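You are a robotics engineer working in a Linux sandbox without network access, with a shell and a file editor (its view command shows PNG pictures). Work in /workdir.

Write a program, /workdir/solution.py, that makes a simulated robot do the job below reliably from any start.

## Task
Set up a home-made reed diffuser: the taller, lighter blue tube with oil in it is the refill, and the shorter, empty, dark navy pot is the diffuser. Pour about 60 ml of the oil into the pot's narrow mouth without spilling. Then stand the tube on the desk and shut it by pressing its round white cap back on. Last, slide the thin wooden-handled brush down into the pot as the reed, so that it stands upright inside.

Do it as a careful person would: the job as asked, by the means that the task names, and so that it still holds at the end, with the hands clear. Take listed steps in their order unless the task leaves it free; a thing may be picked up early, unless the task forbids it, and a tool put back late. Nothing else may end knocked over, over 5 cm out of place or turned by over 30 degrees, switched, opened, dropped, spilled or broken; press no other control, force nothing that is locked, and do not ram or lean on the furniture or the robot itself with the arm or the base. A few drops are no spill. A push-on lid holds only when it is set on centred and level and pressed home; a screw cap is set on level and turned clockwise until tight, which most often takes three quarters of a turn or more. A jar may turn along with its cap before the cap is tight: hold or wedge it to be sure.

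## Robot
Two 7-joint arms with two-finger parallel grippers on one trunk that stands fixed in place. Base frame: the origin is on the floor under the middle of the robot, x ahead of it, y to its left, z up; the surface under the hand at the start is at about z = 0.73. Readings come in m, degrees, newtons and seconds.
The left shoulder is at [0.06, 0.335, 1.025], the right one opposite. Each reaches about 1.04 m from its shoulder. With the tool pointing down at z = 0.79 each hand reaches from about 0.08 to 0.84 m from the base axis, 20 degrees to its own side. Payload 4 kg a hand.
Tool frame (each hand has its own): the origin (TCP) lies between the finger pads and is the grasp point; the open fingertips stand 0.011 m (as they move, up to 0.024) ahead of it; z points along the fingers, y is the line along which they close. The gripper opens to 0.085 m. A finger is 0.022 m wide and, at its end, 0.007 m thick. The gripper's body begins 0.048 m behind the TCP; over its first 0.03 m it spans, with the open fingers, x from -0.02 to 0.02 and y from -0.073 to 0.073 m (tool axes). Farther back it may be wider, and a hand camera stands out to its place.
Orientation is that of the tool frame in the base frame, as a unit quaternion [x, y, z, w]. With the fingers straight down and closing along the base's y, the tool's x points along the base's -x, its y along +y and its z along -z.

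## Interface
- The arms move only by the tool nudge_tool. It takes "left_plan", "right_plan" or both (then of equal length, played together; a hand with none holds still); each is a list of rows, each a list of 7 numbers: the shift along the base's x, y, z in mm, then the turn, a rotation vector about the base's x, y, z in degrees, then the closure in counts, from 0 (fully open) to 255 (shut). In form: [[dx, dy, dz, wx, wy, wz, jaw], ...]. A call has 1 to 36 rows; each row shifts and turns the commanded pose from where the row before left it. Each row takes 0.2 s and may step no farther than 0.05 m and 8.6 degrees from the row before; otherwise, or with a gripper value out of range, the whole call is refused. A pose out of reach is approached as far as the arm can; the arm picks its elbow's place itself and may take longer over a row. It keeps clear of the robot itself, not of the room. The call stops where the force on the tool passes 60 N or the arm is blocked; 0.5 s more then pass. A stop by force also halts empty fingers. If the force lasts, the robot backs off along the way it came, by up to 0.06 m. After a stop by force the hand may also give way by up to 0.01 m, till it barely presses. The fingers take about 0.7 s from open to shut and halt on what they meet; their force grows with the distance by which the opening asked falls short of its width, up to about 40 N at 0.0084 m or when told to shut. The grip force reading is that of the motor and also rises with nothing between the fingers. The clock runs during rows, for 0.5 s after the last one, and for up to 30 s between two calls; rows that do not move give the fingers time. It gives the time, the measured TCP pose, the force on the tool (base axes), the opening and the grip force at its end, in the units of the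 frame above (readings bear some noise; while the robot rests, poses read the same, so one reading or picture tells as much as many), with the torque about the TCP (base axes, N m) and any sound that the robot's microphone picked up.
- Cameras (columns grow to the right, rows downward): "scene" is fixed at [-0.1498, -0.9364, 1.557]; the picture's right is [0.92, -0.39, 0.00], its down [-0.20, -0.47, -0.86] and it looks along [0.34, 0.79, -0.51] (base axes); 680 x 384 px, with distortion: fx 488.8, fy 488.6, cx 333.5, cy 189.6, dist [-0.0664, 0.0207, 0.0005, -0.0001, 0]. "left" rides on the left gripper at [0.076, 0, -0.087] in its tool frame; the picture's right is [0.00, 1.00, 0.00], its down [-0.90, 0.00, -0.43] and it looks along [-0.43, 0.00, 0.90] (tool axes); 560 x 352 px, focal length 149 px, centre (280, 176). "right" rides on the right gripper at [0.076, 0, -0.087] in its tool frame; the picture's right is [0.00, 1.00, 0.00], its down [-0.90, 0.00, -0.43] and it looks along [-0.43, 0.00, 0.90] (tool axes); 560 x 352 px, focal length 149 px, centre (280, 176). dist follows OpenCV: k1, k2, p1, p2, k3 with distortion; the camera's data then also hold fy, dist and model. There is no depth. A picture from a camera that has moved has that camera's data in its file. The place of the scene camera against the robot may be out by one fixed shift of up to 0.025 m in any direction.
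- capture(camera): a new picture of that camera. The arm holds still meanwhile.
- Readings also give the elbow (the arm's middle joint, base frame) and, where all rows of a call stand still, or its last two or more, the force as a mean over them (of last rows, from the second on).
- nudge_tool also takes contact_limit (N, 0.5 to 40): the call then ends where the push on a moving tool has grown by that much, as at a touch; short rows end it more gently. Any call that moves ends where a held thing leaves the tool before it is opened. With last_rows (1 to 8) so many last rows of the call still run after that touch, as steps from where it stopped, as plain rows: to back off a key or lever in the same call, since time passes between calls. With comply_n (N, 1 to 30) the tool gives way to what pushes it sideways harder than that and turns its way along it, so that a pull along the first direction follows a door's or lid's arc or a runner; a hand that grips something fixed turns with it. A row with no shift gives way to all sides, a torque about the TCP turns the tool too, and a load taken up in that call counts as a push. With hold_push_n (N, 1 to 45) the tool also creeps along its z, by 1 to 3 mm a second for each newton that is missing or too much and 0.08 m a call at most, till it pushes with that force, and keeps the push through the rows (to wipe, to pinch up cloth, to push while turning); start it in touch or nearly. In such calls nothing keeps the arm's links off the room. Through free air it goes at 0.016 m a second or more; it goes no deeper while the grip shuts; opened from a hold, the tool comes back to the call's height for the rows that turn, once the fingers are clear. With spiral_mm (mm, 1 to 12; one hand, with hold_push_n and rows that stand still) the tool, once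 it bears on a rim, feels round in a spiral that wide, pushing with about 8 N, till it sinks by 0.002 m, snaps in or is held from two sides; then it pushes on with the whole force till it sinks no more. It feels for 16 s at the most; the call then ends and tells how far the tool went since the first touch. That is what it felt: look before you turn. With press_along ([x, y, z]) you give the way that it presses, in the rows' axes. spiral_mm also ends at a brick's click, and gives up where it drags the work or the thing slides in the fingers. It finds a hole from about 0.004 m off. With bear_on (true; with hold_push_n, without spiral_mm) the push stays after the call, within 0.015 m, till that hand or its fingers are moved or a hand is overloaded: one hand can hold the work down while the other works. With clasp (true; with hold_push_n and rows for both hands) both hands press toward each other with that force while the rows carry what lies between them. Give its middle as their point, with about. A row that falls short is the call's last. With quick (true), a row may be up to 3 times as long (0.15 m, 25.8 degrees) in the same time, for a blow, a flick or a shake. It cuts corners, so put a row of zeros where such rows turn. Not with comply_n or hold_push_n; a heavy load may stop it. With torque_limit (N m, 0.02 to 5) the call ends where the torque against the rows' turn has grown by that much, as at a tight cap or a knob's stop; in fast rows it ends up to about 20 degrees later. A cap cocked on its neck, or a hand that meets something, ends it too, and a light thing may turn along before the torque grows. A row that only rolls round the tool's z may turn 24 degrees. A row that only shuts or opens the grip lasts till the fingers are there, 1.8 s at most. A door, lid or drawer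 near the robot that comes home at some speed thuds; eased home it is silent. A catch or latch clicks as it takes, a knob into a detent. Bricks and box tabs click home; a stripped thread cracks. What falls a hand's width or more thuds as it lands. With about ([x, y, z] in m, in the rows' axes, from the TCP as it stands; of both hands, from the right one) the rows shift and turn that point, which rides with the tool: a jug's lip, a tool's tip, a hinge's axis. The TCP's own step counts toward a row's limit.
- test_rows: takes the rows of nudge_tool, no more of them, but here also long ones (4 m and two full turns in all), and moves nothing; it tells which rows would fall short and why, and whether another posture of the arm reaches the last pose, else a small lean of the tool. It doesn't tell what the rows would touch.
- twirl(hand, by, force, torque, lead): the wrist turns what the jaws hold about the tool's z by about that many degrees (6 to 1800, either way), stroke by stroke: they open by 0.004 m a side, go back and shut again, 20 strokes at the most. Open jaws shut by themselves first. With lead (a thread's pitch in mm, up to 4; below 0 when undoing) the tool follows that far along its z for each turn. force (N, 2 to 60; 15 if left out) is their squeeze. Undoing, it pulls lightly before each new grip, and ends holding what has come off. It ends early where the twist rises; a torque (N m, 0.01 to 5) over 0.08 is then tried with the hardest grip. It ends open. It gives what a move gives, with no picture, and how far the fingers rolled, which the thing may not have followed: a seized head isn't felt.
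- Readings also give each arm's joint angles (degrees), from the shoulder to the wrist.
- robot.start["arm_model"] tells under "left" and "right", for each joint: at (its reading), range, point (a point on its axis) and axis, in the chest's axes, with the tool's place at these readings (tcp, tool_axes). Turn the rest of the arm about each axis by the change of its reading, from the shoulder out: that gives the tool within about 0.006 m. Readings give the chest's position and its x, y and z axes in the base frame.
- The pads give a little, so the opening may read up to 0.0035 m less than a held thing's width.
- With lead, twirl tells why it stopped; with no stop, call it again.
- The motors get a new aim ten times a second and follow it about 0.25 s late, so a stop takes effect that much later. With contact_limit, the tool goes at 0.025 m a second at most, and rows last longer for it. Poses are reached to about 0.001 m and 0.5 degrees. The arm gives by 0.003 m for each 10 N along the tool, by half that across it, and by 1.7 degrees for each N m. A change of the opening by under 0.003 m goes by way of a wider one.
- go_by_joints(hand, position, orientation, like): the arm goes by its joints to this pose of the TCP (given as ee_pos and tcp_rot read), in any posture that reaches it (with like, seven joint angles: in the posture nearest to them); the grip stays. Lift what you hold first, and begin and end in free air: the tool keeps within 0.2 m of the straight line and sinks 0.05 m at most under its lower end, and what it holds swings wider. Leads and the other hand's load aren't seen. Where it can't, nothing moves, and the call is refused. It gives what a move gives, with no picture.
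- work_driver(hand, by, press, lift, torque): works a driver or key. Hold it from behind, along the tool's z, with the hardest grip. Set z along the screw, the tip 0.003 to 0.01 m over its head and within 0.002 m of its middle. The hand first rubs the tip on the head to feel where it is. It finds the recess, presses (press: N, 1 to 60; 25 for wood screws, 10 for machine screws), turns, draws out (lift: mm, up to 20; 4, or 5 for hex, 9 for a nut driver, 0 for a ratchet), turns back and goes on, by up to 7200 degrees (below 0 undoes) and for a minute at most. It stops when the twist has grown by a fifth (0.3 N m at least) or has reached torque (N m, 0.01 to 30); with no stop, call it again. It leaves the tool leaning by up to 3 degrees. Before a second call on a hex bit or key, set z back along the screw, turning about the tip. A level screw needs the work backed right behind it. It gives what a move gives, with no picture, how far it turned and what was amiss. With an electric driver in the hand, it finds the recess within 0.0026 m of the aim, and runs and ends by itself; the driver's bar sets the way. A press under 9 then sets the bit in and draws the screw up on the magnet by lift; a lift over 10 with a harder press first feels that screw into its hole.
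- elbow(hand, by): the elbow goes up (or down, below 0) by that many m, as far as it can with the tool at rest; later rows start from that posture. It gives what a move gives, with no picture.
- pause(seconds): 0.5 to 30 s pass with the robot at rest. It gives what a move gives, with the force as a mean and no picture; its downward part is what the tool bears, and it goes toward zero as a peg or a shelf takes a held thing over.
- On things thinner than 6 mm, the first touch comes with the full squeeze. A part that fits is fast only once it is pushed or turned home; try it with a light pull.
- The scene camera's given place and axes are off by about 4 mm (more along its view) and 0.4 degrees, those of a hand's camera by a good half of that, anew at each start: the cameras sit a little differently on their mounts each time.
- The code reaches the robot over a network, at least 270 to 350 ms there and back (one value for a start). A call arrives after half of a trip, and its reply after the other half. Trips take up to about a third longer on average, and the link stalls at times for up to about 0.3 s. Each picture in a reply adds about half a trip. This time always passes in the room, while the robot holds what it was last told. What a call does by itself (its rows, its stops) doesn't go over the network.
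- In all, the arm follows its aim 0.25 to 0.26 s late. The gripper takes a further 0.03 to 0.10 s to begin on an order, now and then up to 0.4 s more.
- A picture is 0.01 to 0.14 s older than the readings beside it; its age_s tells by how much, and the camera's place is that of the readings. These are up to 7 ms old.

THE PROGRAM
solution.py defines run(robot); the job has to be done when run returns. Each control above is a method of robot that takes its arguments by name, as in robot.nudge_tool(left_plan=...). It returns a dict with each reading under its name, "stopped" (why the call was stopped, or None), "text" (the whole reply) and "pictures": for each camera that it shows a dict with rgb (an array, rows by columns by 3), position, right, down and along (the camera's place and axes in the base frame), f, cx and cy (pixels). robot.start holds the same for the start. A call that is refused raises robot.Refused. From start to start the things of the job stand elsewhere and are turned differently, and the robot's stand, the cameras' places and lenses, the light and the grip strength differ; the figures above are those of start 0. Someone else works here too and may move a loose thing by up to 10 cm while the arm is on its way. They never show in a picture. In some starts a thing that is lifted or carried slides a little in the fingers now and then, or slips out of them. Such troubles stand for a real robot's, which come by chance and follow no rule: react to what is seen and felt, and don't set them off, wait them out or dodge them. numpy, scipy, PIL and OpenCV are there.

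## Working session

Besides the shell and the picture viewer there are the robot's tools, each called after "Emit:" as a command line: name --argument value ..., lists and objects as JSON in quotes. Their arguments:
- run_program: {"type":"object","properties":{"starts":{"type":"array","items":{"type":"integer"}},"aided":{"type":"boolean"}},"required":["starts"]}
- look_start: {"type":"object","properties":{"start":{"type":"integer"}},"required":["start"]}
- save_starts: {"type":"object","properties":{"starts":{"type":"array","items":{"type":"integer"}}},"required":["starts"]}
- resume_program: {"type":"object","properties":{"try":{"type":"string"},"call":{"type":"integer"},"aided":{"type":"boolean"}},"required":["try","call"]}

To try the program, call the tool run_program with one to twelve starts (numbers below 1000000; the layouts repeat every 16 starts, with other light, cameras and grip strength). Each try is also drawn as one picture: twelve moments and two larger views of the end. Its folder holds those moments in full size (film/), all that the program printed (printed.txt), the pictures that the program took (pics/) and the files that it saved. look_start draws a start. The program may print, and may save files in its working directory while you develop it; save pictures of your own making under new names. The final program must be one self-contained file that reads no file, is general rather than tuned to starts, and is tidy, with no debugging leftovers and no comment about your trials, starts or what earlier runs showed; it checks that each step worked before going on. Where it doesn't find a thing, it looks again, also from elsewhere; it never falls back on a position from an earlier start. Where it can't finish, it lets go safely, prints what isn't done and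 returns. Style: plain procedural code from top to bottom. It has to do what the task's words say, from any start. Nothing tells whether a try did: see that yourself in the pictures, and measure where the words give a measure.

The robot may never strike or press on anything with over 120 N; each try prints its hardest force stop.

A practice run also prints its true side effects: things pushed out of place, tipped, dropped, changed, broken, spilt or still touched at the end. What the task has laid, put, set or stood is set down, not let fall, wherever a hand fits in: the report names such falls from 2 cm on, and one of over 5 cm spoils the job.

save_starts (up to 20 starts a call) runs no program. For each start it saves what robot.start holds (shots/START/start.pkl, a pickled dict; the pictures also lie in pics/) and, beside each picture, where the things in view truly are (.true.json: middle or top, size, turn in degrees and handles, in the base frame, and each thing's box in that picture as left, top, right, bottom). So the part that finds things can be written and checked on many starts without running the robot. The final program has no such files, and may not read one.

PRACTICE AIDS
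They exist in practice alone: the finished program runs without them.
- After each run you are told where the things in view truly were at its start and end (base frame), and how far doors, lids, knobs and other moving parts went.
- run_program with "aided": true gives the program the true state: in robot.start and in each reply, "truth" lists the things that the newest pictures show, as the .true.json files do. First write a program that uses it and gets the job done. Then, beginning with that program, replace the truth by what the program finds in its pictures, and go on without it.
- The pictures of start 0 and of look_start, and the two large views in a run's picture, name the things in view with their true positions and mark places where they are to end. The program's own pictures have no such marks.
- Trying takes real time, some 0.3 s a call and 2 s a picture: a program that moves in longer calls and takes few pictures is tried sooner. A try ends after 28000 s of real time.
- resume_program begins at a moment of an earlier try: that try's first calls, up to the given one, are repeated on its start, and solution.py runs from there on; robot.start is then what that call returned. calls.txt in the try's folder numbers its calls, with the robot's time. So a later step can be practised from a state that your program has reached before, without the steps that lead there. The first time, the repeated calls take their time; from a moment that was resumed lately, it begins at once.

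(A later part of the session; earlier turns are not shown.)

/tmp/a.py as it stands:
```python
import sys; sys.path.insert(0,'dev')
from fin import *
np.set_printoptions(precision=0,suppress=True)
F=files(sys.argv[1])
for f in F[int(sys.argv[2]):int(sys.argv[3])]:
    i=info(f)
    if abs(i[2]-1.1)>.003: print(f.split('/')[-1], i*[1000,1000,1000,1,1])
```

Emit:
run_program --starts '[137,138,139,140,141,142,143,144,145,146,147,148]'

```text
start 137: the program ran to its end; ended at 355 s after 137 calls; force stops 0; side effects: none; picture: runs/063_start137/film.png
truly, at the start (base frame, m): ball tube middle [0.456, -0.059, 0.797], turned -24.0 degrees; brush pot middle [0.567, -0.033, 0.785], turned -17.0 degrees; dusting brush middle [0.45, -0.272, 0.734], turned -180.0 degrees; brush pot top [0.567, -0.033, 0.736], turned -17.0 degrees; ball tube cap middle [0.4, -0.2, 0.741], turned 180.0 degrees; table tennis ball middle [0.62, -0.165, 0.754], turned -15.0 degrees; sponge middle [0.595, 0.08, 0.746]; table tennis ball middle [0.635, -0.23, 0.754], turned 179.0 degrees
truly, at the end (base frame, m): ball tube middle [0.425, -0.038, 0.797], turned -24.0 degrees; brush pot middle [0.567, -0.033, 0.785], turned -17.0 degrees; dusting brush middle [0.57, -0.052, 0.833], turned -179.0 degrees; brush pot top [0.567, -0.033, 0.736], turned -17.0 degrees; mug middle [0.62, 0.25, 0.777], turned -140.0 degrees; ball tube cap middle [0.425, -0.038, 0.869], turned 180.0 degrees; table tennis ball middle [0.635, -0.23, 0.754], turned 179.0 degrees; table tennis ball middle [0.62, -0.165, 0.754], turned -15.0 degrees; usb stick middle [0.636, -0.375, 0.734], turned -110.0 degrees; cracked ball middle [0.696, -0.247, 0.751], turned -83.0 degrees; table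 tennis ball middle [0.69, -0.175, 0.754], turned 82.0 degrees; ball tray middle [0.66, -0.18, 0.746], turned -180.0 degrees; table tennis ball middle [0.648, -0.12, 0.754], turned -112.0 degrees; sponge middle [0.595, 0.08, 0.746]; table tennis ball middle [0.7, -0.115, 0.754], turned 151.0 degrees; plastic tub middle [0.867, -0.038, 0.956], turned -180.0 degrees

start 138: the program ran to its end; ended at 365 s after 141 calls; force stops 0; side effects: none; picture: runs/063_start138/film.png
truly, at the start (base frame, m): ball tube middle [0.398, -0.071, 0.797], turned 34.0 degrees; brush pot middle [0.34, 0.163, 0.785], turned 102.0 degrees; dusting brush middle [0.4, -0.222, 0.734], turned -180.0 degrees; brush pot top [0.34, 0.163, 0.736], turned 102.0 degrees; sponge middle [0.545, 0.13, 0.746]; ball tube cap middle [0.35, -0.15, 0.741], turned 180.0 degrees; mug middle [0.57, 0.3, 0.777], turned -140.0 degrees; table tennis ball middle [0.585, -0.18, 0.754], turned 179.0 degrees; table tennis ball middle [0.57, -0.115, 0.754], turned -15.0 degrees
truly, at the end (base frame, m): ball tube middle [0.401, 0.006, 0.797], turned 37.0 degrees; brush pot middle [0.34, 0.163, 0.785], turned 102.0 degrees; dusting brush middle [0.33, 0.146, 0.833], turned 150.0 degrees; brush pot top [0.34, 0.163, 0.736], turned 102.0 degrees; mug middle [0.57, 0.3, 0.777], turned -140.0 degrees; table tennis ball middle [0.585, -0.18, 0.754], turned 179.0 degrees; usb stick middle [0.586, -0.325, 0.734], turned -110.0 degrees; cracked ball middle [0.646, -0.197, 0.751], turned -83.0 degrees; sponge middle [0.545, 0.13, 0.746]; table tennis ball middle [0.57, -0.115, 0.754], turned -15.0 degrees; ball tube cap middle [0.401, 0.006, 0.868], turned 180.0 degrees; table tennis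 ball middle [0.64, -0.125, 0.754], turned 82.0 degrees; ball tray middle [0.61, -0.13, 0.746], turned 180.0 degrees; table tennis ball middle [0.598, -0.07, 0.754], turned -112.0 degrees; plastic tub middle [0.817, 0.012, 0.956], turned 180.0 degrees; table tennis ball middle [0.65, -0.065, 0.754], turned 151.0 degrees
truly, parts that move: top pedestal drawer slides from 0 (shut) to 455 (open) mm: 0 at the start, 0 to 0 on the way, 0 at the end

start 139: the program ran to its end; ended at 344 s after 141 calls; force stops 0; side effects: none; picture: runs/063_start139/film.png
truly, at the start (base frame, m): ball tube middle [0.505, -0.055, 0.797], turned -123.0 degrees; brush pot middle [0.396, -0.064, 0.785], turned 132.0 degrees; dusting brush middle [0.45, -0.272, 0.734], turned -180.0 degrees; brush pot top [0.396, -0.064, 0.736], turned 132.0 degrees; ball tube cap middle [0.4, -0.2, 0.741], turned 180.0 degrees; sponge middle [0.595, 0.08, 0.746]; mug middle [0.62, 0.25, 0.777], turned -140.0 degrees; table tennis ball middle [0.635, -0.23, 0.754], turned 179.0 degrees; usb stick middle [0.636, -0.375, 0.734], turned -110.0 degrees; table tennis ball middle [0.62, -0.165, 0.754], turned -15.0 degrees; cracked ball middle [0.696, -0.247, 0.751], turned -83.0 degrees
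truly, at the end (base frame, m): ball tube middle [0.533, -0.054, 0.797], turned -123.0 degrees; brush pot middle [0.396, -0.064, 0.785], turned 132.0 degrees; dusting brush middle [0.401, -0.083, 0.833], turned -165.0 degrees; brush pot top [0.396, -0.064, 0.736], turned 132.0 degrees; ball tube cap middle [0.533, -0.054, 0.868], turned -180.0 degrees; mug middle [0.62, 0.25, 0.777], turned -140.0 degrees; table tennis ball middle [0.635, -0.23, 0.754], turned 179.0 degrees; table tennis ball middle [0.62, -0.165, 0.754], turned -15.0 degrees; cracked ball middle [0.696, -0.247, 0.751], turned -83.0 degrees; usb stick middle [0.636, -0.375, 0.734], turned -110.0 degrees; table tennis ball middle [0.69, -0.175, 0.754], turned 82.0 degrees; ball tray middle [0.66, -0.18, 0.746], turned 180.0 degrees; table tennis ball middle [0.648, -0.12, 0.754], turned -112.0 degrees; sponge middle [0.595, 0.08, 0.746]; table tennis ball middle [0.7, -0.115, 0.754], turned 151.0 degrees; plastic tub middle [0.867, -0.038, 0.956], turned 180.0 degrees
truly, parts that move: top pedestal drawer slides from 0 (shut) to 455 (open) mm: 0 at the start, 0 to 0 on the way, 0 at the end

start 140: the program ran to its end; ended at 451 s after 179 calls; force stops 0; side effects: none; picture: runs/063_start140/film.png
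truly, at the start (base frame, m): ball tube middle [0.495, -0.145, 0.797], turned -85.0 degrees; brush pot middle [0.364, -0.116, 0.785], turned -39.0 degrees; dusting brush middle [0.4, -0.272, 0.734], turned -180.0 degrees; brush pot top [0.364, -0.116, 0.736], turned -39.0 degrees; plastic tub middle [0.817, -0.038, 0.956], turned 180.0 degrees; sponge middle [0.545, 0.08, 0.746]; usb stick middle [0.586, -0.375, 0.734], turned -110.0 degrees; table tennis ball middle [0.585, -0.23, 0.754], turned 179.0 degrees; wooden riser middle [0.817, -0.038, 0.809], turned 180.0 degrees; ball tube cap middle [0.35, -0.2, 0.741], turned 180.0 degrees; table tennis ball middle [0.598, -0.12, 0.754], turned -112.0 degrees; mug middle [0.57, 0.25, 0.777], turned -140.0 degrees; cracked ball middle [0.646, -0.247, 0.751], turned -83.0 degrees; table tennis ball middle [0.57, -0.165, 0.754], turned -15.0 degrees; table tennis ball middle [0.65, -0.115, 0.754], turned 151.0 degrees; ball tray middle [0.61, -0.18, 0.746], turned 180.0 degrees
truly, at the end (base frame, m): ball tube middle [0.503, -0.093, 0.797], turned -85.0 degrees; brush pot middle [0.364, -0.116, 0.785], turned -39.0 degrees; dusting brush middle [0.37, -0.098, 0.833], turned -16.0 degrees; brush pot top [0.364, -0.116, 0.736], turned -39.0 degrees; ball tube cap middle [0.503, -0.093, 0.868], turned 180.0 degrees; mug middle [0.57, 0.25, 0.777], turned -140.0 degrees; table tennis ball middle [0.585, -0.23, 0.754], turned 179.0 degrees; cracked ball middle [0.646, -0.247, 0.751], turned -83.0 degrees; table tennis ball middle [0.57, -0.165, 0.754], turned -15.0 degrees; usb stick middle [0.586, -0.375, 0.734], turned -110.0 degrees; table tennis ball middle [0.64, -0.175, 0.754], turned 82.0 degrees; ball tray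 middle [0.61, -0.18, 0.746], turned 180.0 degrees; table tennis ball middle [0.598, -0.12, 0.754], turned -112.0 degrees; table tennis ball middle [0.65, -0.115, 0.754], turned 151.0 degrees; plastic tub middle [0.817, -0.038, 0.956], turned 180.0 degrees; sponge middle [0.545, 0.08, 0.746]

start 141: the program ran to its end; ended at 1163 s after 474 calls; force stops 0; side effects: none; picture: runs/063_start141/film.png
truly, at the start (base frame, m): ball tube middle [0.394, 0.042, 0.797], turned -61.0 degrees; brush pot middle [0.41, 0.336, 0.785], turned -92.0 degrees; dusting brush middle [0.4, -0.172, 0.734], turned -180.0 degrees; brush pot top [0.41, 0.336, 0.736], turned -92.0 degrees; mug middle [0.57, 0.35, 0.777], turned -140.0 degrees; sponge middle [0.545, 0.18, 0.746]; ball tube cap middle [0.35, -0.1, 0.741], turned 180.0 degrees; plastic tub middle [0.817, 0.062, 0.956], turned -180.0 degrees
truly, at the end (base frame, m): ball tube middle [0.423, 0.074, 0.797], turned -70.0 degrees; brush pot middle [0.41, 0.336, 0.785], turned -92.0 degrees; dusting brush middle [0.4, -0.172, 0.734], turned -180.0 degrees; brush pot top [0.41, 0.336, 0.736], turned -92.0 degrees; ball tube cap middle [0.35, -0.1, 0.741], turned 180.0 degrees; table tennis ball middle [0.57, -0.065, 0.754], turned -15.0 degrees; table tennis ball middle [0.598, -0.02, 0.754], turned -112.0 degrees; sponge middle [0.545, 0.18, 0.746]; table tennis ball middle [0.585, -0.13, 0.754], turned 179.0 degrees; table tennis ball middle [0.65, -0.015, 0.754], turned 151.0 degrees; ball tray middle [0.61, -0.08, 0.746], turned -180.0 degrees; table tennis ball middle [0.64, -0.075, 0.754], turned 82.0 degrees; plastic tub middle [0.817, 0.062, 0.956], turned -180.0 degrees
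While pouring the oil and standing the tube on the desk: the pot is not where it was.
While pouring the oil and standing the tube on the desk: the pot is not where it was.
While pouring the oil and standing the tube on the desk: the pot is not where it was.
While pouring the oil and standing the tube on the desk: the pot is not where it was.
While pouring the oil and standing the tube on the desk: the pot is not where it was.
While pouring the oil and standing the tube on the desk: the pot is not where it was.
While pouring the oil and standing the tube on the desk: the pot is not where it was.
While pouring the oil and standing the tube on the desk: the pot is not where it was.
While pouring the oil and standing the tube on the desk: the pot is not where it was.
While pouring the oil and standing the tube on the desk: the pot is not where it was.
While pouring the oil and standing the tube on the desk: the pot is not where it was.
While pouring the oil and standing the tube on the desk: the pot is not where it was.
Not done: pouring the oil and standing the tube on the desk; capping the tube; standing the brush in the pot

start 142: the program ran to its end; ended at 348 s after 145 calls; force stops 0; side effects: none; picture: runs/063_start142/film.png
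truly, at the start (base frame, m): ball tube middle [0.489, -0.12, 0.797], turned -121.0 degrees; brush pot middle [0.347, 0.058, 0.785], turned -38.0 degrees; dusting brush middle [0.4, -0.222, 0.734], turned -180.0 degrees; brush pot top [0.347, 0.058, 0.736], turned -38.0 degrees; plastic tub middle [0.817, 0.012, 0.956], turned -180.0 degrees; sponge middle [0.545, 0.13, 0.746]; table tennis ball middle [0.598, -0.07, 0.754], turned -112.0 degrees; wooden riser middle [0.817, 0.012, 0.809], turned -180.0 degrees; table tennis ball middle [0.65, -0.065, 0.754], turned 151.0 degrees; table tennis ball middle [0.57, -0.115, 0.754], turned -15.0 degrees; table tennis ball middle [0.64, -0.125, 0.754], turned 82.0 degrees; mug middle [0.57, 0.3, 0.777], turned -140.0 degrees; ball tray middle [0.61, -0.13, 0.746], turned -180.0 degrees; table tennis ball middle [0.585, -0.18, 0.754], turned 179.0 degrees; usb stick middle [0.586, -0.325, 0.734], turned -110.0 degrees; ball tube cap middle [0.35, -0.15, 0.741], turned 180.0 degrees
truly, at the end (base frame, m): ball tube middle [0.493, -0.05, 0.797], turned -127.0 degrees; brush pot middle [0.347, 0.058, 0.785], turned -38.0 degrees; dusting brush middle [0.352, 0.04, 0.833], turned -164.0 degrees; brush pot top [0.347, 0.058, 0.736], turned -38.0 degrees; mug middle [0.57, 0.3, 0.777], turned -140.0 degrees; ball tube cap middle [0.493, -0.05, 0.868], turned -180.0 degrees; table tennis ball middle [0.585, -0.18, 0.754], turned 179.0 degrees; usb stick middle [0.586, -0.325, 0.734], turned -110.0 degrees; cracked ball middle [0.646, -0.197, 0.751], turned -83.0 degrees; sponge middle [0.545, 0.13, 0.746]; table tennis ball middle [0.57, -0.115, 0.754], turned -15.0 degrees; table tennis ball middle [0.64, -0.125, 0.754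], turned 82.0 degrees; ball tray middle [0.61, -0.13, 0.746], turned -180.0 degrees; table tennis ball middle [0.598, -0.07, 0.754], turned -112.0 degrees; table tennis ball middle [0.65, -0.065, 0.754], turned 151.0 degrees

start 143: the program ran to its end; ended at 384 s after 149 calls; force stops 0; side effects: none; picture: runs/063_start143/film.png
truly, at the start (base frame, m): ball tube middle [0.489, -0.079, 0.797], turned -66.0 degrees; brush pot middle [0.45, 0.331, 0.785], turned -115.0 degrees; dusting brush middle [0.4, -0.222, 0.734], turned -180.0 degrees; brush pot top [0.45, 0.331, 0.736], turned -115.0 degrees; ball tube cap middle [0.35, -0.15, 0.741], turned 180.0 degrees; table tennis ball middle [0.57, -0.115, 0.754], turned -15.0 degrees; table tennis ball middle [0.585, -0.18, 0.754], turned 179.0 degrees; table tennis ball middle [0.598, -0.07, 0.754], turned -112.0 degrees; ball tray middle [0.61, -0.13, 0.746], turned 180.0 degrees; table tennis ball middle [0.64, -0.125, 0.754], turned 82.0 degrees; sponge middle [0.545, 0.13, 0.746]; cracked ball middle [0.646, -0.197, 0.751], turned -83.0 degrees; mug middle [0.57, 0.3, 0.777], turned -140.0 degrees; usb stick middle [0.586, -0.325, 0.734], turned -110.0 degrees; table tennis ball middle [0.65, -0.065, 0.754], turned 151.0 degrees
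truly, at the end (base frame, m): ball tube middle [0.476, -0.011, 0.797], turned -67.0 degrees; brush pot middle [0.45, 0.331, 0.785], turned -115.0 degrees; dusting brush middle [0.443, 0.313, 0.832], turned 163.0 degrees; brush pot top [0.45, 0.331, 0.736], turned -115.0 degrees; mug middle [0.57, 0.3, 0.777], turned -140.0 degrees; table tennis ball middle [0.585, -0.18, 0.754], turned 179.0 degrees; usb stick middle [0.586, -0.325, 0.734], turned -110.0 degrees; ball tube cap middle [0.476, -0.011, 0.868], turned 180.0 degrees; cracked ball middle [0.646, -0.197, 0.751], turned -83.0 degrees; sponge middle [0.545, 0.13, 0.746]; table tennis ball middle [0.57, -0.115, 0.754], turned -15.0 degrees; table tennis ball middle [0.64, -0.125, 0.754], turned 82.0 degrees; ball tray middle [0.61, -0.13, 0.746], turned 180.0 degrees; table tennis ball middle [0.598, -0.07, 0.754], turned -112.0 degrees; plastic tub middle [0.817, 0.012, 0.956], turned 180.0 degrees; table tennis ball middle [0.65, -0.065, 0.754], turned 151.0 degrees
truly, parts that move: top pedestal drawer slides from 0 (shut) to 455 (open) mm: 0 at the start, 0 to 0 on the way, 0 at the end

start 144: the program ran to its end; ended at 398 s after 155 calls; force stops 0; side effects: none; picture: runs/063_start144/film.png
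truly, at the start (base frame, m): ball tube middle [0.44, -0.068, 0.797], turned 120.0 degrees; brush pot middle [0.303, 0.355, 0.785], turned -98.0 degrees; dusting brush middle [0.4, -0.222, 0.734], turned -180.0 degrees; brush pot top [0.303, 0.355, 0.736], turned -98.0 degrees; ball tube cap middle [0.35, -0.15, 0.741], turned 180.0 degrees; table tennis ball middle [0.57, -0.115, 0.754], turned -15.0 degrees; table tennis ball middle [0.585, -0.18, 0.754], turned 179.0 degrees; table tennis ball middle [0.598, -0.07, 0.754], turned -112.0 degrees; ball tray middle [0.61, -0.13, 0.746], turned 180.0 degrees; table tennis ball middle [0.64, -0.125, 0.754], turned 82.0 degrees; cracked ball middle [0.646, -0.197, 0.751], turned -83.0 degrees; table tennis ball middle [0.65, -0.065, 0.754], turned 151.0 degrees; usb stick middle [0.586, -0.325, 0.734], turned -110.0 degrees; sponge middle [0.545, 0.13, 0.746]; mug middle [0.57, 0.3, 0.777], turned -140.0 degrees; plastic tub middle [0.817, 0.012, 0.956], turned 180.0 degrees
truly, at the end (base frame, m): ball tube middle [0.477, -0.018, 0.797], turned 126.0 degrees; brush pot middle [0.303, 0.355, 0.785], turned -98.0 degrees; dusting brush middle [0.308, 0.338, 0.831], turned -169.0 degrees; brush pot top [0.303, 0.355, 0.736], turned -98.0 degrees; mug middle [0.57, 0.3, 0.777], turned -140.0 degrees; ball tube cap middle [0.477, -0.018, 0.868], turned -179.0 degrees; table tennis ball middle [0.585, -0.18, 0.754], turned 179.0 degrees; usb stick middle [0.586, -0.325, 0.734], turned -110.0 degrees; cracked ball middle [0.646, -0.197, 0.751], turned -83.0 degrees; sponge middle [0.545, 0.13, 0.746]; table tennis ball middle [0.57, -0.115, 0.754], turned -15.0 degrees; table tennis ball middle [0.64, -0.125, 0.754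], turned 82.0 degrees; ball tray middle [0.61, -0.13, 0.746], turned 180.0 degrees; table tennis ball middle [0.598, -0.07, 0.754], turned -112.0 degrees; plastic tub middle [0.817, 0.012, 0.956], turned 180.0 degrees; table tennis ball middle [0.65, -0.065, 0.754], turned 151.0 degrees
truly, parts that move: top pedestal drawer slides from 0 (shut) to 455 (open) mm: 0 at the start, 0 to 0 on the way, 0 at the end

start 145: the program ran to its end; ended at 388 s after 157 calls; force stops 0; side effects: none; picture: runs/063_start145/film.png
truly, at the start (base frame, m): ball tube middle [0.483, -0.156, 0.797], turned -108.0 degrees; brush pot middle [0.312, 0.259, 0.785], turned 65.0 degrees; dusting brush middle [0.4, -0.272, 0.734], turned -180.0 degrees; brush pot top [0.312, 0.259, 0.736], turned 65.0 degrees; sponge middle [0.545, 0.08, 0.746]; ball tube cap middle [0.35, -0.2, 0.741], turned 180.0 degrees; mug middle [0.57, 0.25, 0.777], turned -140.0 degrees; table tennis ball middle [0.57, -0.165, 0.754], turned -15.0 degrees; table tennis ball middle [0.585, -0.23, 0.754], turned 179.0 degrees; plastic tub middle [0.817, -0.038, 0.956], turned 180.0 degrees; table tennis ball middle [0.598, -0.12, 0.754], turned -112.0 degrees; ball tray middle [0.61, -0.18, 0.746], turned 180.0 degrees; table tennis ball middle [0.64, -0.175, 0.754], turned 82.0 degrees; cracked ball middle [0.646, -0.247, 0.751], turned -83.0 degrees; table tennis ball middle [0.65, -0.115, 0.754], turned 151.0 degrees
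truly, at the end (base frame, m): ball tube middle [0.498, -0.105, 0.797], turned -112.0 degrees; brush pot middle [0.312, 0.259, 0.785], turned 65.0 degrees; dusting brush middle [0.326, 0.245, 0.833], turned -136.0 degrees; brush pot top [0.312, 0.259, 0.736], turned 65.0 degrees; ball tube cap middle [0.498, -0.105, 0.868], turned 180.0 degrees; mug middle [0.57, 0.25, 0.777], turned -140.0 degrees; table tennis ball middle [0.585, -0.23, 0.754], turned 179.0 degrees; cracked ball middle [0.646, -0.247, 0.751], turned -83.0 degrees; table tennis ball middle [0.57, -0.165, 0.754], turned -15.0 degrees; usb stick middle [0.586, -0.375, 0.734], turned -110.0 degrees; table tennis ball middle [0.64, -0.175, 0.754], turned 82.0 degrees; ball tray middle [0.61, -0.18, 0.746], turned 180.0 degrees; table tennis ball middle [0.598, -0.12, 0.754], turned -112.0 degrees; table tennis ball middle [0.65, -0.115, 0.754], turned 151.0 degrees; plastic tub middle [0.817, -0.038, 0.956], turned 180.0 degrees; sponge middle [0.545, 0.08, 0.746]

start 146: the program ran to its end; ended at 443 s after 174 calls; force stops 0; side effects: none; picture: runs/063_start146/film.png
truly, at the start (base frame, m): ball tube middle [0.437, -0.057, 0.797], turned -86.0 degrees; brush pot middle [0.485, 0.196, 0.785], turned -75.0 degrees; dusting brush middle [0.45, -0.222, 0.734], turned -180.0 degrees; brush pot top [0.485, 0.196, 0.736], turned -75.0 degrees; ball tube cap middle [0.4, -0.15, 0.741], turned 180.0 degrees; sponge middle [0.595, 0.13, 0.746]; table tennis ball middle [0.62, -0.115, 0.754], turned -15.0 degrees; table tennis ball middle [0.635, -0.18, 0.754], turned 179.0 degrees; mug middle [0.62, 0.3, 0.777], turned -140.0 degrees; table tennis ball middle [0.648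, -0.07, 0.754], turned -112.0 degrees; ball tray middle [0.66, -0.13, 0.746], turned 180.0 degrees; table tennis ball middle [0.69, -0.125, 0.754], turned 82.0 degrees; cracked ball middle [0.696, -0.197, 0.751], turned -83.0 degrees; usb stick middle [0.636, -0.325, 0.734], turned -110.0 degrees; table tennis ball middle [0.7, -0.065, 0.754], turned 151.0 degrees
truly, at the end (base frame, m): ball tube middle [0.389, 0.003, 0.797], turned -54.0 degrees; brush pot middle [0.485, 0.196, 0.785], turned -75.0 degrees; dusting brush middle [0.492, 0.177, 0.834], turned -150.0 degrees; brush pot top [0.485, 0.196, 0.736], turned -75.0 degrees; mug middle [0.62, 0.3, 0.777], turned -140.0 degrees; usb stick middle [0.636, -0.325, 0.734], turned -110.0 degrees; table tennis ball middle [0.635, -0.18, 0.754], turned 179.0 degrees; cracked ball middle [0.696, -0.197, 0.751], turned -83.0 degrees; sponge middle [0.595, 0.13, 0.746]; table tennis ball middle [0.62, -0.115, 0.754], turned -15.0 degrees; ball tube cap middle [0.389, 0.003, 0.869], turned -180.0 degrees; table tennis ball middle [0.69, -0.125, 0.754], turned 82.0 degrees; ball tray middle [0.66, -0.13, 0.746], turned 180.0 degrees; table tennis ball middle [0.648, -0.07, 0.754], turned -112.0 degrees; table tennis ball middle [0.7, -0.065, 0.754], turned 151.0 degrees
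While pouring the oil and standing the tube on the desk: a move was stopped in row 11 (left hand): the force on the tool changed by as much as was asked; the commanded pose now lies on the row's line, as far along as the tool got.

start 147: the program ran to its end; ended at 532 s after 199 calls; force stops 0; side effects: none; picture: runs/063_start147/film.png
truly, at the start (base frame, m): ball tube middle [0.485, -0.064, 0.797], turned -47.0 degrees; brush pot middle [0.393, 0.196, 0.785], turned 116.0 degrees; dusting brush middle [0.4, -0.222, 0.734], turned -180.0 degrees; brush pot top [0.393, 0.196, 0.736], turned 116.0 degrees; sponge middle [0.545, 0.13, 0.746]; mug middle [0.57, 0.3, 0.777], turned -140.0 degrees; ball tube cap middle [0.35, -0.15, 0.741], turned 180.0 degrees; plastic tub middle [0.817, 0.012, 0.956], turned 180.0 degrees; table tennis ball middle [0.598, -0.07, 0.754], turned -112.0 degrees
truly, at the end (base frame, m): ball tube middle [0.473, 0.0, 0.797], turned -47.0 degrees; brush pot middle [0.393, 0.196, 0.785], turned 116.0 degrees; dusting brush middle [0.398, 0.215, 0.834], turned -16.0 degrees; brush pot top [0.393, 0.196, 0.736], turned 116.0 degrees; mug middle [0.57, 0.3, 0.777], turned -140.0 degrees; table tennis ball middle [0.585, -0.18, 0.754], turned 179.0 degrees; usb stick middle [0.586, -0.325, 0.734], turned -110.0 degrees; cracked ball middle [0.646, -0.197, 0.751], turned -83.0 degrees; ball tube cap middle [0.473, 0.0, 0.868], turned 180.0 degrees; sponge middle [0.545, 0.13, 0.746]; table tennis ball middle [0.57, -0.115, 0.754], turned -15.0 degrees; table tennis ball middle [0.64, -0.125, 0.754], turned 82.0 degrees; ball tray middle [0.61, -0.13, 0.746], turned 180.0 degrees; table tennis ball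 middle [0.598, -0.07, 0.754], turned -112.0 degrees; plastic tub middle [0.817, 0.012, 0.956], turned 180.0 degrees; table tennis ball middle [0.65, -0.065, 0.754], turned 151.0 degrees
truly, parts that move: middle pedestal drawer slides from 0 (shut) to 455 (open) mm: 0 at the start, 0 to 0 on the way, 0 at the end

start 148: the program ran to its end; ended at 395 s after 151 calls; force stops 0; side effects: none; picture: runs/063_start148/film.png
truly, at the start (base frame, m): ball tube middle [0.454, -0.153, 0.797], turned 92.0 degrees; brush pot middle [0.322, 0.301, 0.785], turned 2.0 degrees; dusting brush middle [0.4, -0.272, 0.734], turned -180.0 degrees; brush pot top [0.322, 0.301, 0.736], turned 2.0 degrees; sponge middle [0.545, 0.08, 0.746]; mug middle [0.57, 0.25, 0.777], turned -140.0 degrees; ball tube cap middle [0.35, -0.2, 0.741], turned 180.0 degrees; plastic tub middle [0.817, -0.038, 0.956], turned 180.0 degrees; table tennis ball middle [0.598, -0.12, 0.754], turned -112.0 degrees; table tennis ball middle [0.57, -0.165, 0.754], turned -15.0 degrees; table tennis ball middle [0.585, -0.23, 0.754], turned 179.0 degrees; table tennis ball middle [0.65, -0.115, 0.754], turned 151.0 degrees
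truly, at the end (base frame, m): ball tube middle [0.463, -0.054, 0.797], turned 92.0 degrees; brush pot middle [0.322, 0.301, 0.785], turned 2.0 degrees; dusting brush middle [0.336, 0.286, 0.834], turned -134.0 degrees; brush pot top [0.322, 0.301, 0.736], turned 2.0 degrees; mug middle [0.57, 0.25, 0.777], turned -140.0 degrees; ball tube cap middle [0.463, -0.054, 0.869], turned -180.0 degrees; table tennis ball middle [0.585, -0.23, 0.754], turned 179.0 degrees; cracked ball middle [0.646, -0.247, 0.751], turned -83.0 degrees; table tennis ball middle [0.57, -0.165, 0.754], turned -15.0 degrees; usb stick middle [0.586, -0.375, 0.734], turned -110.0 degrees; table tennis ball middle [0.64, -0.175, 0.754], turned 82.0 degrees; ball tray middle [0.61, -0.18, 0.746], turned 180.0 degrees; table tennis ball middle [0.598, -0.12, 0.754], turned -112.0 degrees; table tennis ball middle [0.65, -0.115, 0.754], turned 151.0 degrees; plastic tub middle [0.817, -0.038, 0.956], turned 180.0 degrees; sponge middle [0.545, 0.08, 0.746]
```

```bash
cd /workdir && python /tmp/a.py 063_start141 0 22; cat dev/t42.py; cat dev/fin.py
```

```text
018_left.png [374.   5. 925.  60.  30.]
021_left.png [372.   0. 829.  60.  30.]
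023_left.png [397.  42. 803.  60.  30.]
026_left.png [397.  42. 803.  60.  30.]
028_left.png [397.  42. 850.  60.  30.]
031_left.png [395. 105. 852.  68.  30.]
033_left.png [394. 170. 852.  75.  30.]
036_left.png [392. 232. 853.  82.  29.]
039_left.png [394. 232. 855.  83.  56.]
041_left.png [393. 232. 852.  83.  30.]
048_left.png [424.  75. 803.  60.  30.]
071_left.png [404.  38. 923.  60.  30.]
074_left.png [400.  29. 831.  60.  30.]
076_left.png [426.  76. 802.  60.  30.]
import sys; sys.path.insert(0,'dev')
from fin import *
T=[]
for n in sys.argv[2:]:
    p=load(glob.glob(f'runs/{sys.argv[1]}/pics/{n}_*.png')[0]);T.append(tile(p,np.array([[280.,190]]),n,half=150))
sheet(T)
import sys,glob,json; sys.path.insert(0,'dev')
from ov import *
CAM=np.array([[0,1,0],[-.9026,0,-.4305],[-.4305,0,.9026]])
def load(f):
    d=json.load(open(f[:-3]+'json'));d['rgb']=cv2.imread(f)[...,::-1]
    tool=np.array([d['right'],d['down'],d['along']]).T@CAM
    p=prepare(d,tool);p.raw=d['rgb'];p.tcp=p.eye-tool@[.076,0,-.087];p.name=f.split('/')[-1][:-4];return p
def info(f):
    d=json.load(open(f[:-3]+'json'));tool=np.array([d['right'],d['down'],d['along']]).T@CAM
    _,y,z=tool.T;a=np.cross(UP,y)
    return np.r_[np.array(d['position'])-tool@[.076,0,-.087],np.degrees([np.arctan2(a[1],a[0]),np.arctan2(-z[2],z@a)])]
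def files(run): return [f for f in sorted(glob.glob(f'runs/{run}/pics/*.png')) if '/000_' not in f]
```

```bash
cd /workdir && cat dev/p1.py
```

```text
"""Sets up a reed diffuser: pours 60 ml from the tube into the pot, caps the tube, stands the brush in the pot.

Everything is found with the two hand cameras. A pose of a hand is (x, y, z, heading, pitch): the fingers
close along a level line, the camera is on top or leads along the heading, and the tool points down by pitch.
"""
from types import SimpleNamespace

import cv2
import numpy as np
from scipy.ndimage import binary_dilation, binary_opening, distance_transform_edt, label, map_coordinates
from scipy.optimize import least_squares
from scipy.spatial.transform import Rotation

# The desk and the sizes of the things, in metres.
DESK = 0.73
RADIUS = {"tube": 0.0239, "pot": 0.0254, "cap": 0.0275}
HEIGHT = {"tube": 0.135, "pot": 0.110, "cap": 0.022}
BORE = {"tube": 0.021, "pot": 0.0225}
FLOOR = 0.006
BRUSH_HALF = 0.098
BRUSH_AXIS = 0.005
BRUSH_EDGE = 0.009  # how much higher its upper side is when it lies on its edge
CAP_SEAT = 0.0075  # how far the cap sinks over the tube's rim

# The least contrast of their edges in a picture, the desk being 1.
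CONTRAST = {"tube": 0.08, "pot": 0.06, "cap": 0.04, "oil": 0.04}

# The robot.
SIDE = {"left": 1, "right": -1}
OPEN = 0.085
MAST = (-0.05, 0, 0.05, 2)  # x, y, radius, height
TRUNK = [MAST, (0.06, 0.335, 0.06, 2), (0.06, -0.335, 0.06, 2)]

# How the job is done. Heights count from the desk, angles are in degrees.
DOSE = 60  # ml
CLING = 3.5  # ml that stay in the tube above the level of its lip
ATTEMPTS = 12  # at each step
VIEWPOINTS = [(0.36, 0.17, 0), (0.54, 0.3, 0), (0.33, 0.42, 30), (0.52, 0.16, 30)]  # x, y, heading of the left hand
HIGH = 0.37  # where the arms swing freely
TURNING = 0.335  # where the brush is turned upright
OVERHEAD = 0.23  # where the brush passes over all things even if it droops
CLEAR = 0.195  # where the fingers pass over all things
CARRY = 0.047  # the tube's foot while it is carried
TUBE_GRIP = 0.062  # below its rim
TUBE_PITCH = 30
BRUSH_GRIP = 0.056  # from its middle to the ferrule, whose flat sides give the best hold
REED_LEAN = 3  # just enough to rest against the pot's rim
REED_SLANT = 21  # with its foot at one wall and its neck at the other

# For each thing that is taken: the opening of the fingers before, the openings asked in turn until they meet it
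# (a hard squeeze would shoot the brush out of them), the widths that they may read on it, how far it may slide
# and turn in them, and how high it is lifted to be brought back.
OPENING = {"tube": OPEN, "cap": 0.075, "brush": 0.039}
SQUEEZES = {"tube": [0], "cap": [0], "brush": [0.013, 0.009, 0.004]}
WIDTHS = {"tube": (0.042, 0.052), "cap": (0.05, 0.06), "brush": (0.006, 0.022)}
PLAY = {"tube": (0.02, 15), "cap": (0.011, 8), "brush": (0.015, 14)}
LIFT = {"tube": CARRY, "cap": CLEAR - 0.025, "brush": OVERHEAD - 0.025}

# The grid of the map of clutter.
CORNER = np.array([0.15, -0.6, DESK])
CELL = 0.01

UP = np.array([0.0, 0.0, 1.0])


class Trouble(Exception):
    """A step did not work out and has to be begun again."""


# ---------------------------------------------------------------- geometry

def level(heading):
    """The level unit vector(s) along a heading in degrees."""
    angle = np.radians(heading)
    return np.stack([np.cos(angle), np.sin(angle), np.zeros_like(angle)], -1)


def above(place, height):
    """The point(s) so high over a place on the desk."""
    xy = np.asarray(place, float)[..., :2]
    return np.concatenate([xy, np.full_like(xy[..., :1], DESK + height)], -1)


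def unit(vector):
    return vector / np.maximum(np.linalg.norm(vector, axis=-1, keepdims=True), 1e-12)


def grid(*axes):
    """All combinations of the given values, one to a row."""
    return np.stack(np.meshgrid(*axes, indexing="ij"), -1).reshape(-1, len(axes))


def span(half, step):
    return np.arange(-half, half + step / 2, step)


def spokes(count):
    """Level unit vectors all round."""
    return level(np.arange(count) * 360 / count)


def tool_axes(poses):
    """The tool's axes, as columns, at each pose."""
    ahead, pitch = level(poses[..., 3]), np.radians(poses[..., 4:])
    x, z = ahead * np.sin(pitch) + UP * np.cos(pitch), ahead * np.cos(pitch) - UP * np.sin(pitch)
    return np.stack([x, np.cross(z, x), z], -1)


def pose_for(point, heading, pitch, offset=(0, 0, 0)):
    """The pose at which what lies at offset from the TCP (tool axes) comes to the point."""
    pose = np.r_[point, heading, pitch]
    return shifted(pose, -tool_axes(pose) @ offset)


def shifted(pose, shift):
    return np.r_[pose[:3] + shift, pose[3:]]


def at_height(pose, height):
    return np.r_[above(pose, height), pose[3:]]


def along_path(path, marks, stations):
    """The poses at the stations on a path whose own poses lie at the marks."""
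    return np.stack([np.interp(stations, marks, column) for column in np.transpose(path)], -1)


# ---------------------------------------------------------------- pictures

def bare_desk(grey, white):
    """Where a picture shows the desk itself: white, smooth and part of a wide area."""
    slope = np.hypot(*np.gradient(np.log(cv2.GaussianBlur(grey, (0, 0), 0.8) + 0.02)))
    smooth = binary_opening(white & (slope < 0.03), iterations=2)
    areas = label(smooth)[0]
    wide = smooth & (np.bincount(areas.ravel())[areas] > 1500)
    return binary_dilation(wide, iterations=3, mask=white & (grey > 0.7))


def prepare(raw, tool):
    """A picture in colours relative to the white desk, with the camera's pose and the tool's axes."""
    rgb = raw["rgb"].astype(np.float32)
    upper = rgb[:len(rgb) * 4 // 7].reshape(-1, 3)
    light = upper.sum(1)
    low, high = np.percentile(light, [75, 90])
    rgb = cv2.GaussianBlur(rgb / np.median(upper[(light >= low) & (light <= high)], 0), (0, 0), 0.6)
    red, green, blue = np.moveaxis(rgb, 2, 0)
    warmth = (red - blue) / (red + blue + 0.1)
    grey = rgb.mean(2)
    neutral = (warmth > np.where(grey > 0.85, -0.06, -0.02)) & (warmth < 0.075)
    white = (grey > 0.5) & neutral & (np.abs(2 * green - red - blue) < 0.1)
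    return SimpleNamespace(
        rgb=rgb, grey=grey, warmth=warmth, white=white * 1.0, bare=bare_desk(grey, white) * 1.0,
        blue=np.clip(-warmth / 0.08 - 0.4, 0, 1) * (grey < 0.8),
        dark=np.clip((0.78 - grey) / 0.2, 0, 1) * np.clip(1.5 - warmth / 0.03, 0, 1),
        wood=np.clip(warmth / 0.07 - 0.6, 0, 1),
        ink=cv2.morphologyEx(grey, cv2.MORPH_BLACKHAT, np.ones((5, 5))),
        eye=np.array(raw["position"]), axes=np.array([raw["right"], raw["down"], raw["along"]]),
        f=raw["f"], centre=np.array([raw["cx"], raw["cy"]]) - 0.5, tool=tool)


def project(pic, points):
    seen = (points - pic.eye) @ pic.axes.T
    return seen[..., :2] / np.maximum(seen[..., 2:], 1e-4) * pic.f + pic.centre


def pixels(layer, uv):
    return map_coordinates(layer, [uv[..., 1], uv[..., 0]], order=1)


def contrasts(pic, uv, other):
    """How much the colours differ between the pixels."""
    return np.linalg.norm([pixels(pic.rgb[..., c], uv) - pixels(pic.rgb[..., c], other) for c in range(3)], axis=0)


def sample(pic, layer, points):
    """What a layer of the picture shows at points of the room; 0 outside the picture."""
    return pixels(layer, project(pic, points))


# ---------------------------------------------------------------- measuring by outlines

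def arc(radius, half=176):
    """Points and tangents of a level circle, within half degrees of straight ahead."""
    rays = level(np.linspace(-half, half, 44))
    return np.array([radius * rays, np.cross(UP, rays)])


def outline_of(name):
    """Points and tangents of the edges of the cap's top or of a vessel's rim."""
    if name == "cap":
        return arc(RADIUS[name])
    half = 120 if name == "pot" else 176
    return np.concatenate([arc(RADIUS[name], half), arc(BORE[name], half)], 1)


def edges_near(pic, uv, normals, reach):
    """The strongest edge within reach (pixels) along each normal, and its contrast."""
    steps = span(reach, 0.125)
    line, half = uv[:, None] + normals[:, None] * steps[:, None], 0.75 * normals[:, None]
    contrast = contrasts(pic, line + half, line - half)
    peaks, middle = np.zeros_like(contrast), contrast[:, 1:-1]
    peaks[:, 1:-1] = middle * ((middle >= contrast[:, :-2]) & (middle >= contrast[:, 2:]))
    near = np.abs(steps - steps[peaks.argmax(1), None]) <= 1
    top = np.maximum(contrast - 0.85 * peaks.max(1, keepdims=True), 0) * near + 1e-9
    return uv + normals * (top @ steps / top.sum(1))[:, None], peaks.max(1)


def fit_outline(pic, outline, origin, axes, leeway, contrast):
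    """Fits an outline that is expected at origin, in the given axes, to the edges in the picture.

    It may shift along the three axes and tip about the second (degrees) by about leeway. Returns
    these four values and the share of the outline that then lies on edges of the given contrast.
    """
    def drawn(values, points=outline[0]):
        turn = Rotation.from_rotvec(values[..., 3:] * [0, 1, 0], degrees=True).as_matrix()
        return project(pic, origin + (values[..., None, :3] + points @ np.swapaxes(turn, -1, -2)) @ axes.T)

    def misses(values, edges, normals):
        return ((drawn(values) - edges) * normals).sum(1)

    def refined(values):
        for reach in (3, 2, 1.5):
            uv = drawn(values)
            normals = unit(drawn(values, outline[0] + 1e-4 * outline[1]) - uv)[:, ::-1] * [1, -1]
            edges, strengths = edges_near(pic, uv, normals, reach)
            weights = np.minimum(strengths / contrast, 1)
            values = least_squares(lambda v: np.r_[misses(v, edges, normals) * weights, 0.5 * v / leeway],
                                   values, x_scale=leeway, loss="cauchy", f_scale=reach / 4).x
        return values, np.mean(weights / (1 + (misses(values, edges, normals) / 0.8) ** 4))

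    leeway = np.maximum(leeway, 1e-6)
    slopes = np.linalg.norm(np.gradient(pic.rgb, axis=(0, 1)), axis=(0, 3))
    edginess = cv2.GaussianBlur(np.tanh(slopes / 0.06), (0, 0), 1.0)
    steps = np.array([0.0015, 0.0015, 0.002, 4])
    counts = np.minimum(np.round(leeway / steps), 30).astype(int)
    trials = grid(*(np.arange(-n, n + 1) * half / max(n, 1) for n, half in zip(counts, leeway)))
    marks = np.concatenate([pixels(edginess, drawn(part)).mean(1) for part in np.array_split(trials, 8)])
    leads = [np.zeros(4)]
    while len(leads) < 7 and marks.max() > 0:
        leads.append(trials[marks.argmax()])
        marks[np.all(np.abs(trials - leads[-1]) < 1.5 * steps, 1)] = 0
    return max(map(refined, leads), key=lambda fit: fit[1])


def level_axes(pic):
    """Ahead, left and up, as the hand that took the picture is headed."""
    ahead = unit(np.cross(UP, pic.tool[:, 1]))
    return np.column_stack([ahead, np.cross(UP, ahead), UP])


def measure_top(pic, name, guess):
    """The middle of the rim or top of a thing that stands on the desk, near the guess."""
    axes = level_axes(pic)
    values, support = fit_outline(pic, outline_of(name), guess, axes, (0.011, 0.011, 0.006, 0), CONTRAST[name])
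    top = guess + axes @ values[:3]
    outer = fit_outline(pic, arc(RADIUS[name], 100), top, axes, (0, 0, 0, 0), CONTRAST[name])[1]
    if (support < 0.6 and outer < 0.85) or np.any(np.abs(values[:3]) > [0.014, 0.014, 0.009]):
        raise Trouble(f"the {name} is not where it was")
    return top


def measure_oil(pic, name, rim, axes):
    """How many ml an upright vessel holds, by where the oil meets its far wall; None if that is not clear."""
    middle = (HEIGHT[name] - FLOOR) / 2
    values, support = fit_outline(pic, arc(BORE[name], 70), rim - (middle + 0.005) * axes[:, 2], axes,
                                  (0, 0, middle - 0.005, 0), CONTRAST["oil"])
    return 1e6 * np.pi * BORE[name] ** 2 * (middle - 0.005 + values[2]) if support > 0.6 else None


def fit_held_tube(pic, rim, axes):
    """Like fit_outline, for the rim of a tube that may have slid far down between the fingers."""
    fits = []
    for drop in (0, 0.034):
        values, support = fit_outline(pic, outline_of("tube"), rim - drop * axes[:, 2], axes,
                                      (0.012, 0.005, 0.018, 8), CONTRAST["tube"])
        fits.append((values - [0, 0, drop, 0], support))
    return max(fits, key=lambda fit: fit[1])


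def fit_held_cap(pic, top, axes):
    """Like fit_outline, for the cap's top and what shows of its lower edge; tipped only if that fits clearly better."""
    outline, ahead = outline_of("cap"), (pic.eye - top) @ axes[:, 0] / RADIUS["cap"]
    if ahead > 1.5:
        points, tangents = arc(RADIUS["cap"], np.degrees(np.arccos(1 / ahead)) - 10)[:, ::3]
        outline = np.concatenate([outline, [points - HEIGHT["cap"] * UP, tangents]], 1)
    steady, tipped = (fit_outline(pic, outline, top, axes, (0.012, 0.005, 0.009, tip), CONTRAST["cap"])
                      for tip in (0, 24))
    return tipped if tipped[1] > steady[1] + 0.06 else steady


def fit_held_brush(pic, middle, axes):
    """Like fit_outline, for a brush that may have slid lengthwise: finds the grey between wood and bristles."""
    shifts = grid(span(0.02, 0.0005), span(0.003, 0.0015), [0.003])

    def warmth(first, last):
        points = shifts[:, None] + grid(np.arange(first, last), [0], [0]) / 1000
        return sample(pic, pic.warmth, middle + points @ axes.T).mean(1)

    marks = np.minimum(warmth(48, 56), warmth(74, 90)) - warmth(57, 73)
    return np.r_[shifts[marks.argmax(), 0], 0, 0, 0], marks.max() / 0.1


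def shows_reed_at(pic, mouth, middle, axes):
    """Whether the brush has that middle and those axes, judged against the near side of the pot's mouth."""
    back = level_axes(pic) * [-1, -1, 1]
    shift = fit_outline(pic, outline_of("pot"), mouth, back, (0.011, 0.011, 0, 0), CONTRAST["pot"])[0]
    values, support = fit_held_brush(pic, middle + back @ shift[:3], axes)
    return support > 0.6 and abs(values[0]) < 0.007


# ---------------------------------------------------------------- finding things on the desk

def vessel_scores(pic, name, places):
    """How much the picture looks as if the tube or the pot stood at each place; far places count less."""
    radius, height = RADIUS[name], HEIGHT[name]
    foot = above(places, 0)[:, None]
    away = unit((foot - pic.eye) * [1, 1, 0]) * radius
    aside = np.cross(UP, away)
    axis = foot + np.linspace(0.1, 1, 6)[:, None] * height * UP
    top = axis[:, -1:]
    inside = np.concatenate([axis + 0.7 * aside, axis - 0.7 * aside, top + 0.85 * radius * spokes(10),
                             foot - 0.6 * away], 1)
    outside = np.concatenate([axis[:, 1::2] + 1.5 * aside, axis[:, 1::2] - 1.5 * aside, top + 1.35 * away,
                              top + away + aside, top + away - aside, foot - 1.6 * away], 1)
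    inside, outside = project(pic, inside), project(pic, outside)
    blueness = pixels(pic.blue, inside)
    red, green, blue = ((pixels(pic.rgb[..., c], inside) * blueness).sum(1) for c in range(3))
    hue = (green - red) / np.maximum(blue - red, 1e-6)
    fits = (hue > 0.2) & (hue < 0.75) if name == "tube" else np.abs(hue) < 0.2
    shape = sum(pixels(layer, inside).mean(1) - pixels(layer, outside).mean(1) for layer in (pic.blue, pic.dark))
    nearness = np.minimum(1.2 - 0.8 * np.linalg.norm(places - pic.eye[:2], axis=1), 1)
    return shape / 2 * fits * nearness * np.minimum(blueness.mean(1) / 0.25, 1)


def cap_scores(pic, places):
    """How much each place looks like the cap: a white disc on the bare desk that is lighter than its edge."""
    top, ring = above(places, HEIGHT["cap"])[:, None], RADIUS["cap"] * spokes(20)
    inner, outer = sample(pic, pic.grey, top + 0.84 * ring), sample(pic, pic.grey, top + 1.13 * ring)
    edge = np.tanh((inner - outer) / (inner + 0.01) / 0.05).mean(1)
    white = sample(pic, pic.white, top + 0.8 * ring).mean(1)
    around = sample(pic, pic.bare, top + 2.2 * ring).mean(1)
    return (np.maximum(edge, 0) * white * np.minimum(around / 0.45, 1)) ** 2


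def shows_print(pic, top):
    """Whether the cap's upper face is the printed one."""
    middle = sample(pic, pic.ink, top + np.vstack([0.004 * spokes(5), 0.01 * spokes(10)]))
    return middle.mean() - np.median(sample(pic, pic.ink, top + 0.019 * spokes(10))) > 0.017


def brush_scores(pic, places):
    """How much each (x, y, heading of the bristles) looks like the brush: a wooden strip, a ferrule, dark bristles."""
    middle = above(places, BRUSH_AXIS)[:, None]
    along, aside = level(places[:, 2])[:, None], level(places[:, 2] + 90)[:, None]

    def mean(layer, stations, offsets):
        steps = grid(stations, offsets) / 1000
        return sample(pic, layer, middle + steps[:, :1] * along + steps[:, 1:] * aside).mean(1)

    handle = np.linspace(-92, 50, 10)
    lines = [mean(pic.wood, handle, [offset]) for offset in (-3, 0, 3)]
    wood = 0.7 * np.max(lines, 0) + 0.3 * np.mean(lines, 0) - mean(pic.wood, handle, [-13, 13])
    desk = np.minimum(mean(pic.white, handle[::2], [-22, 22]) / 0.7, 1)
    tip = mean(pic.wood, [-95, -90], [0]) - mean(pic.wood, [-101, -106], [0])
    ferrule = mean(pic.wood, [46, 52], [-2, 2]) - mean(pic.wood, [59, 65], [-2, 2])
    bristles = mean(pic.grey, [80, 90], [-17, 17]) - mean(pic.grey, [78, 86, 94], [-5, 0, 5])
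    return desk * wood * (0.6 + 0.18 * tip + 0.18 * ferrule + 0.24 * np.tanh(bristles / 0.2))


def reed_scores(pic, pot):
    """How much the picture shows a wooden handle that rises from the pot, for each way that it may lean."""
    headings, slopes, offsets = grid(np.arange(0, 360, 10), [0.1, 0.25, 0.4], [0.011, 0.019]).T[..., None]
    rays, rises = level(headings), np.linspace(0, 0.035, 8)[:, None]
    handle = above(pot, HEIGHT["pot"]) + offsets[..., None] * rays + rises * (UP + slopes[..., None] * rays)
    aside = 0.016 * unit(np.cross(UP, handle - pic.eye))
    uv, flanks = project(pic, handle), project(pic, handle + [aside, -aside])
    return (pixels(pic.wood, uv) * np.tanh(contrasts(pic, uv, flanks).min(0) / 0.12)).mean(1)


def reed_stands(pics, pot):
    """Whether three pictures agree that the brush stands in the pot."""
    return np.sort([reed_scores(pic, pot) for pic in pics], 0)[-3:].mean(0).max() > 0.58


def tube_stands(pics, tube):
    """Whether two pictures show the capped tube's side upright at its place."""
    axis = above(tube, 0) + np.linspace(0.02, 0.08, 4)[:, None] * UP
    return np.sort([sample(pic, pic.blue, axis).mean() for pic in pics])[-2:].mean() > 0.7


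def scores(pics, name, places):
    """The score of each place in the two pictures that show the thing best."""
    marks = [brush_scores(pic, places) if name == "brush" else cap_scores(pic, places) if name == "cap"
             else vessel_scores(pic, name, places) for pic in pics]
    return np.sort(marks, 0)[-2:].mean(0)


def likely_places(pic, name, places, headings):
    """Those of the places that have about the thing's colour; for the brush, each with all the headings."""
    if name == "brush":
        points = above(places, BRUSH_AXIS)
        around = sample(pic, pic.white, points[:, None] + 0.024 * spokes(8)).mean(1)
        places = places[np.argsort(-sample(pic, pic.wood, points) * (around > 0.55))[:500]]
        return np.c_[np.repeat(places, len(headings), 0), np.tile(headings, len(places))]
    layer, height = (pic.white, HEIGHT[name]) if name == "cap" else (pic.blue, 0.9 * HEIGHT[name])
    share = sample(pic, layer, above(places, height)[:, None] + 0.8 * RADIUS[name] * spokes(4)).mean(1)
    return places[share >= (0.7 if name == "cap" else 0.2) * share.max()]


def search(pics, name, middle=(0.48, 0.0), half=(0.32, 0.6)):
    """The best place for a thing within a rectangle of the desk, and its score (about 1 at best).

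    Where the middle comes with a heading, the thing has to lie about that way.
    """
    field = grid(span(half[0], 0.004), span(half[1], 0.004)) + middle[:2]
    headings = middle[2] + span(18, 6) if len(middle) > 2 else np.arange(0, 360, 6)
    leads = []
    for pic in pics:
        places = likely_places(pic, name, field, headings)
        leads.extend(places[np.argsort(-scores([pic], name, places))[:12]])
    nudges = grid(span(0.004, 0.002), span(0.004, 0.002), *([span(3, 1.5)] if name == "brush" else []))
    for size in (1, 0.5, 0.25):
        places = np.vstack([lead + size * nudges for lead in leads])
        marks = scores(pics, name, places)
        leads = places[np.argsort(-marks)[:2]]
    return leads[0], marks.max()
```

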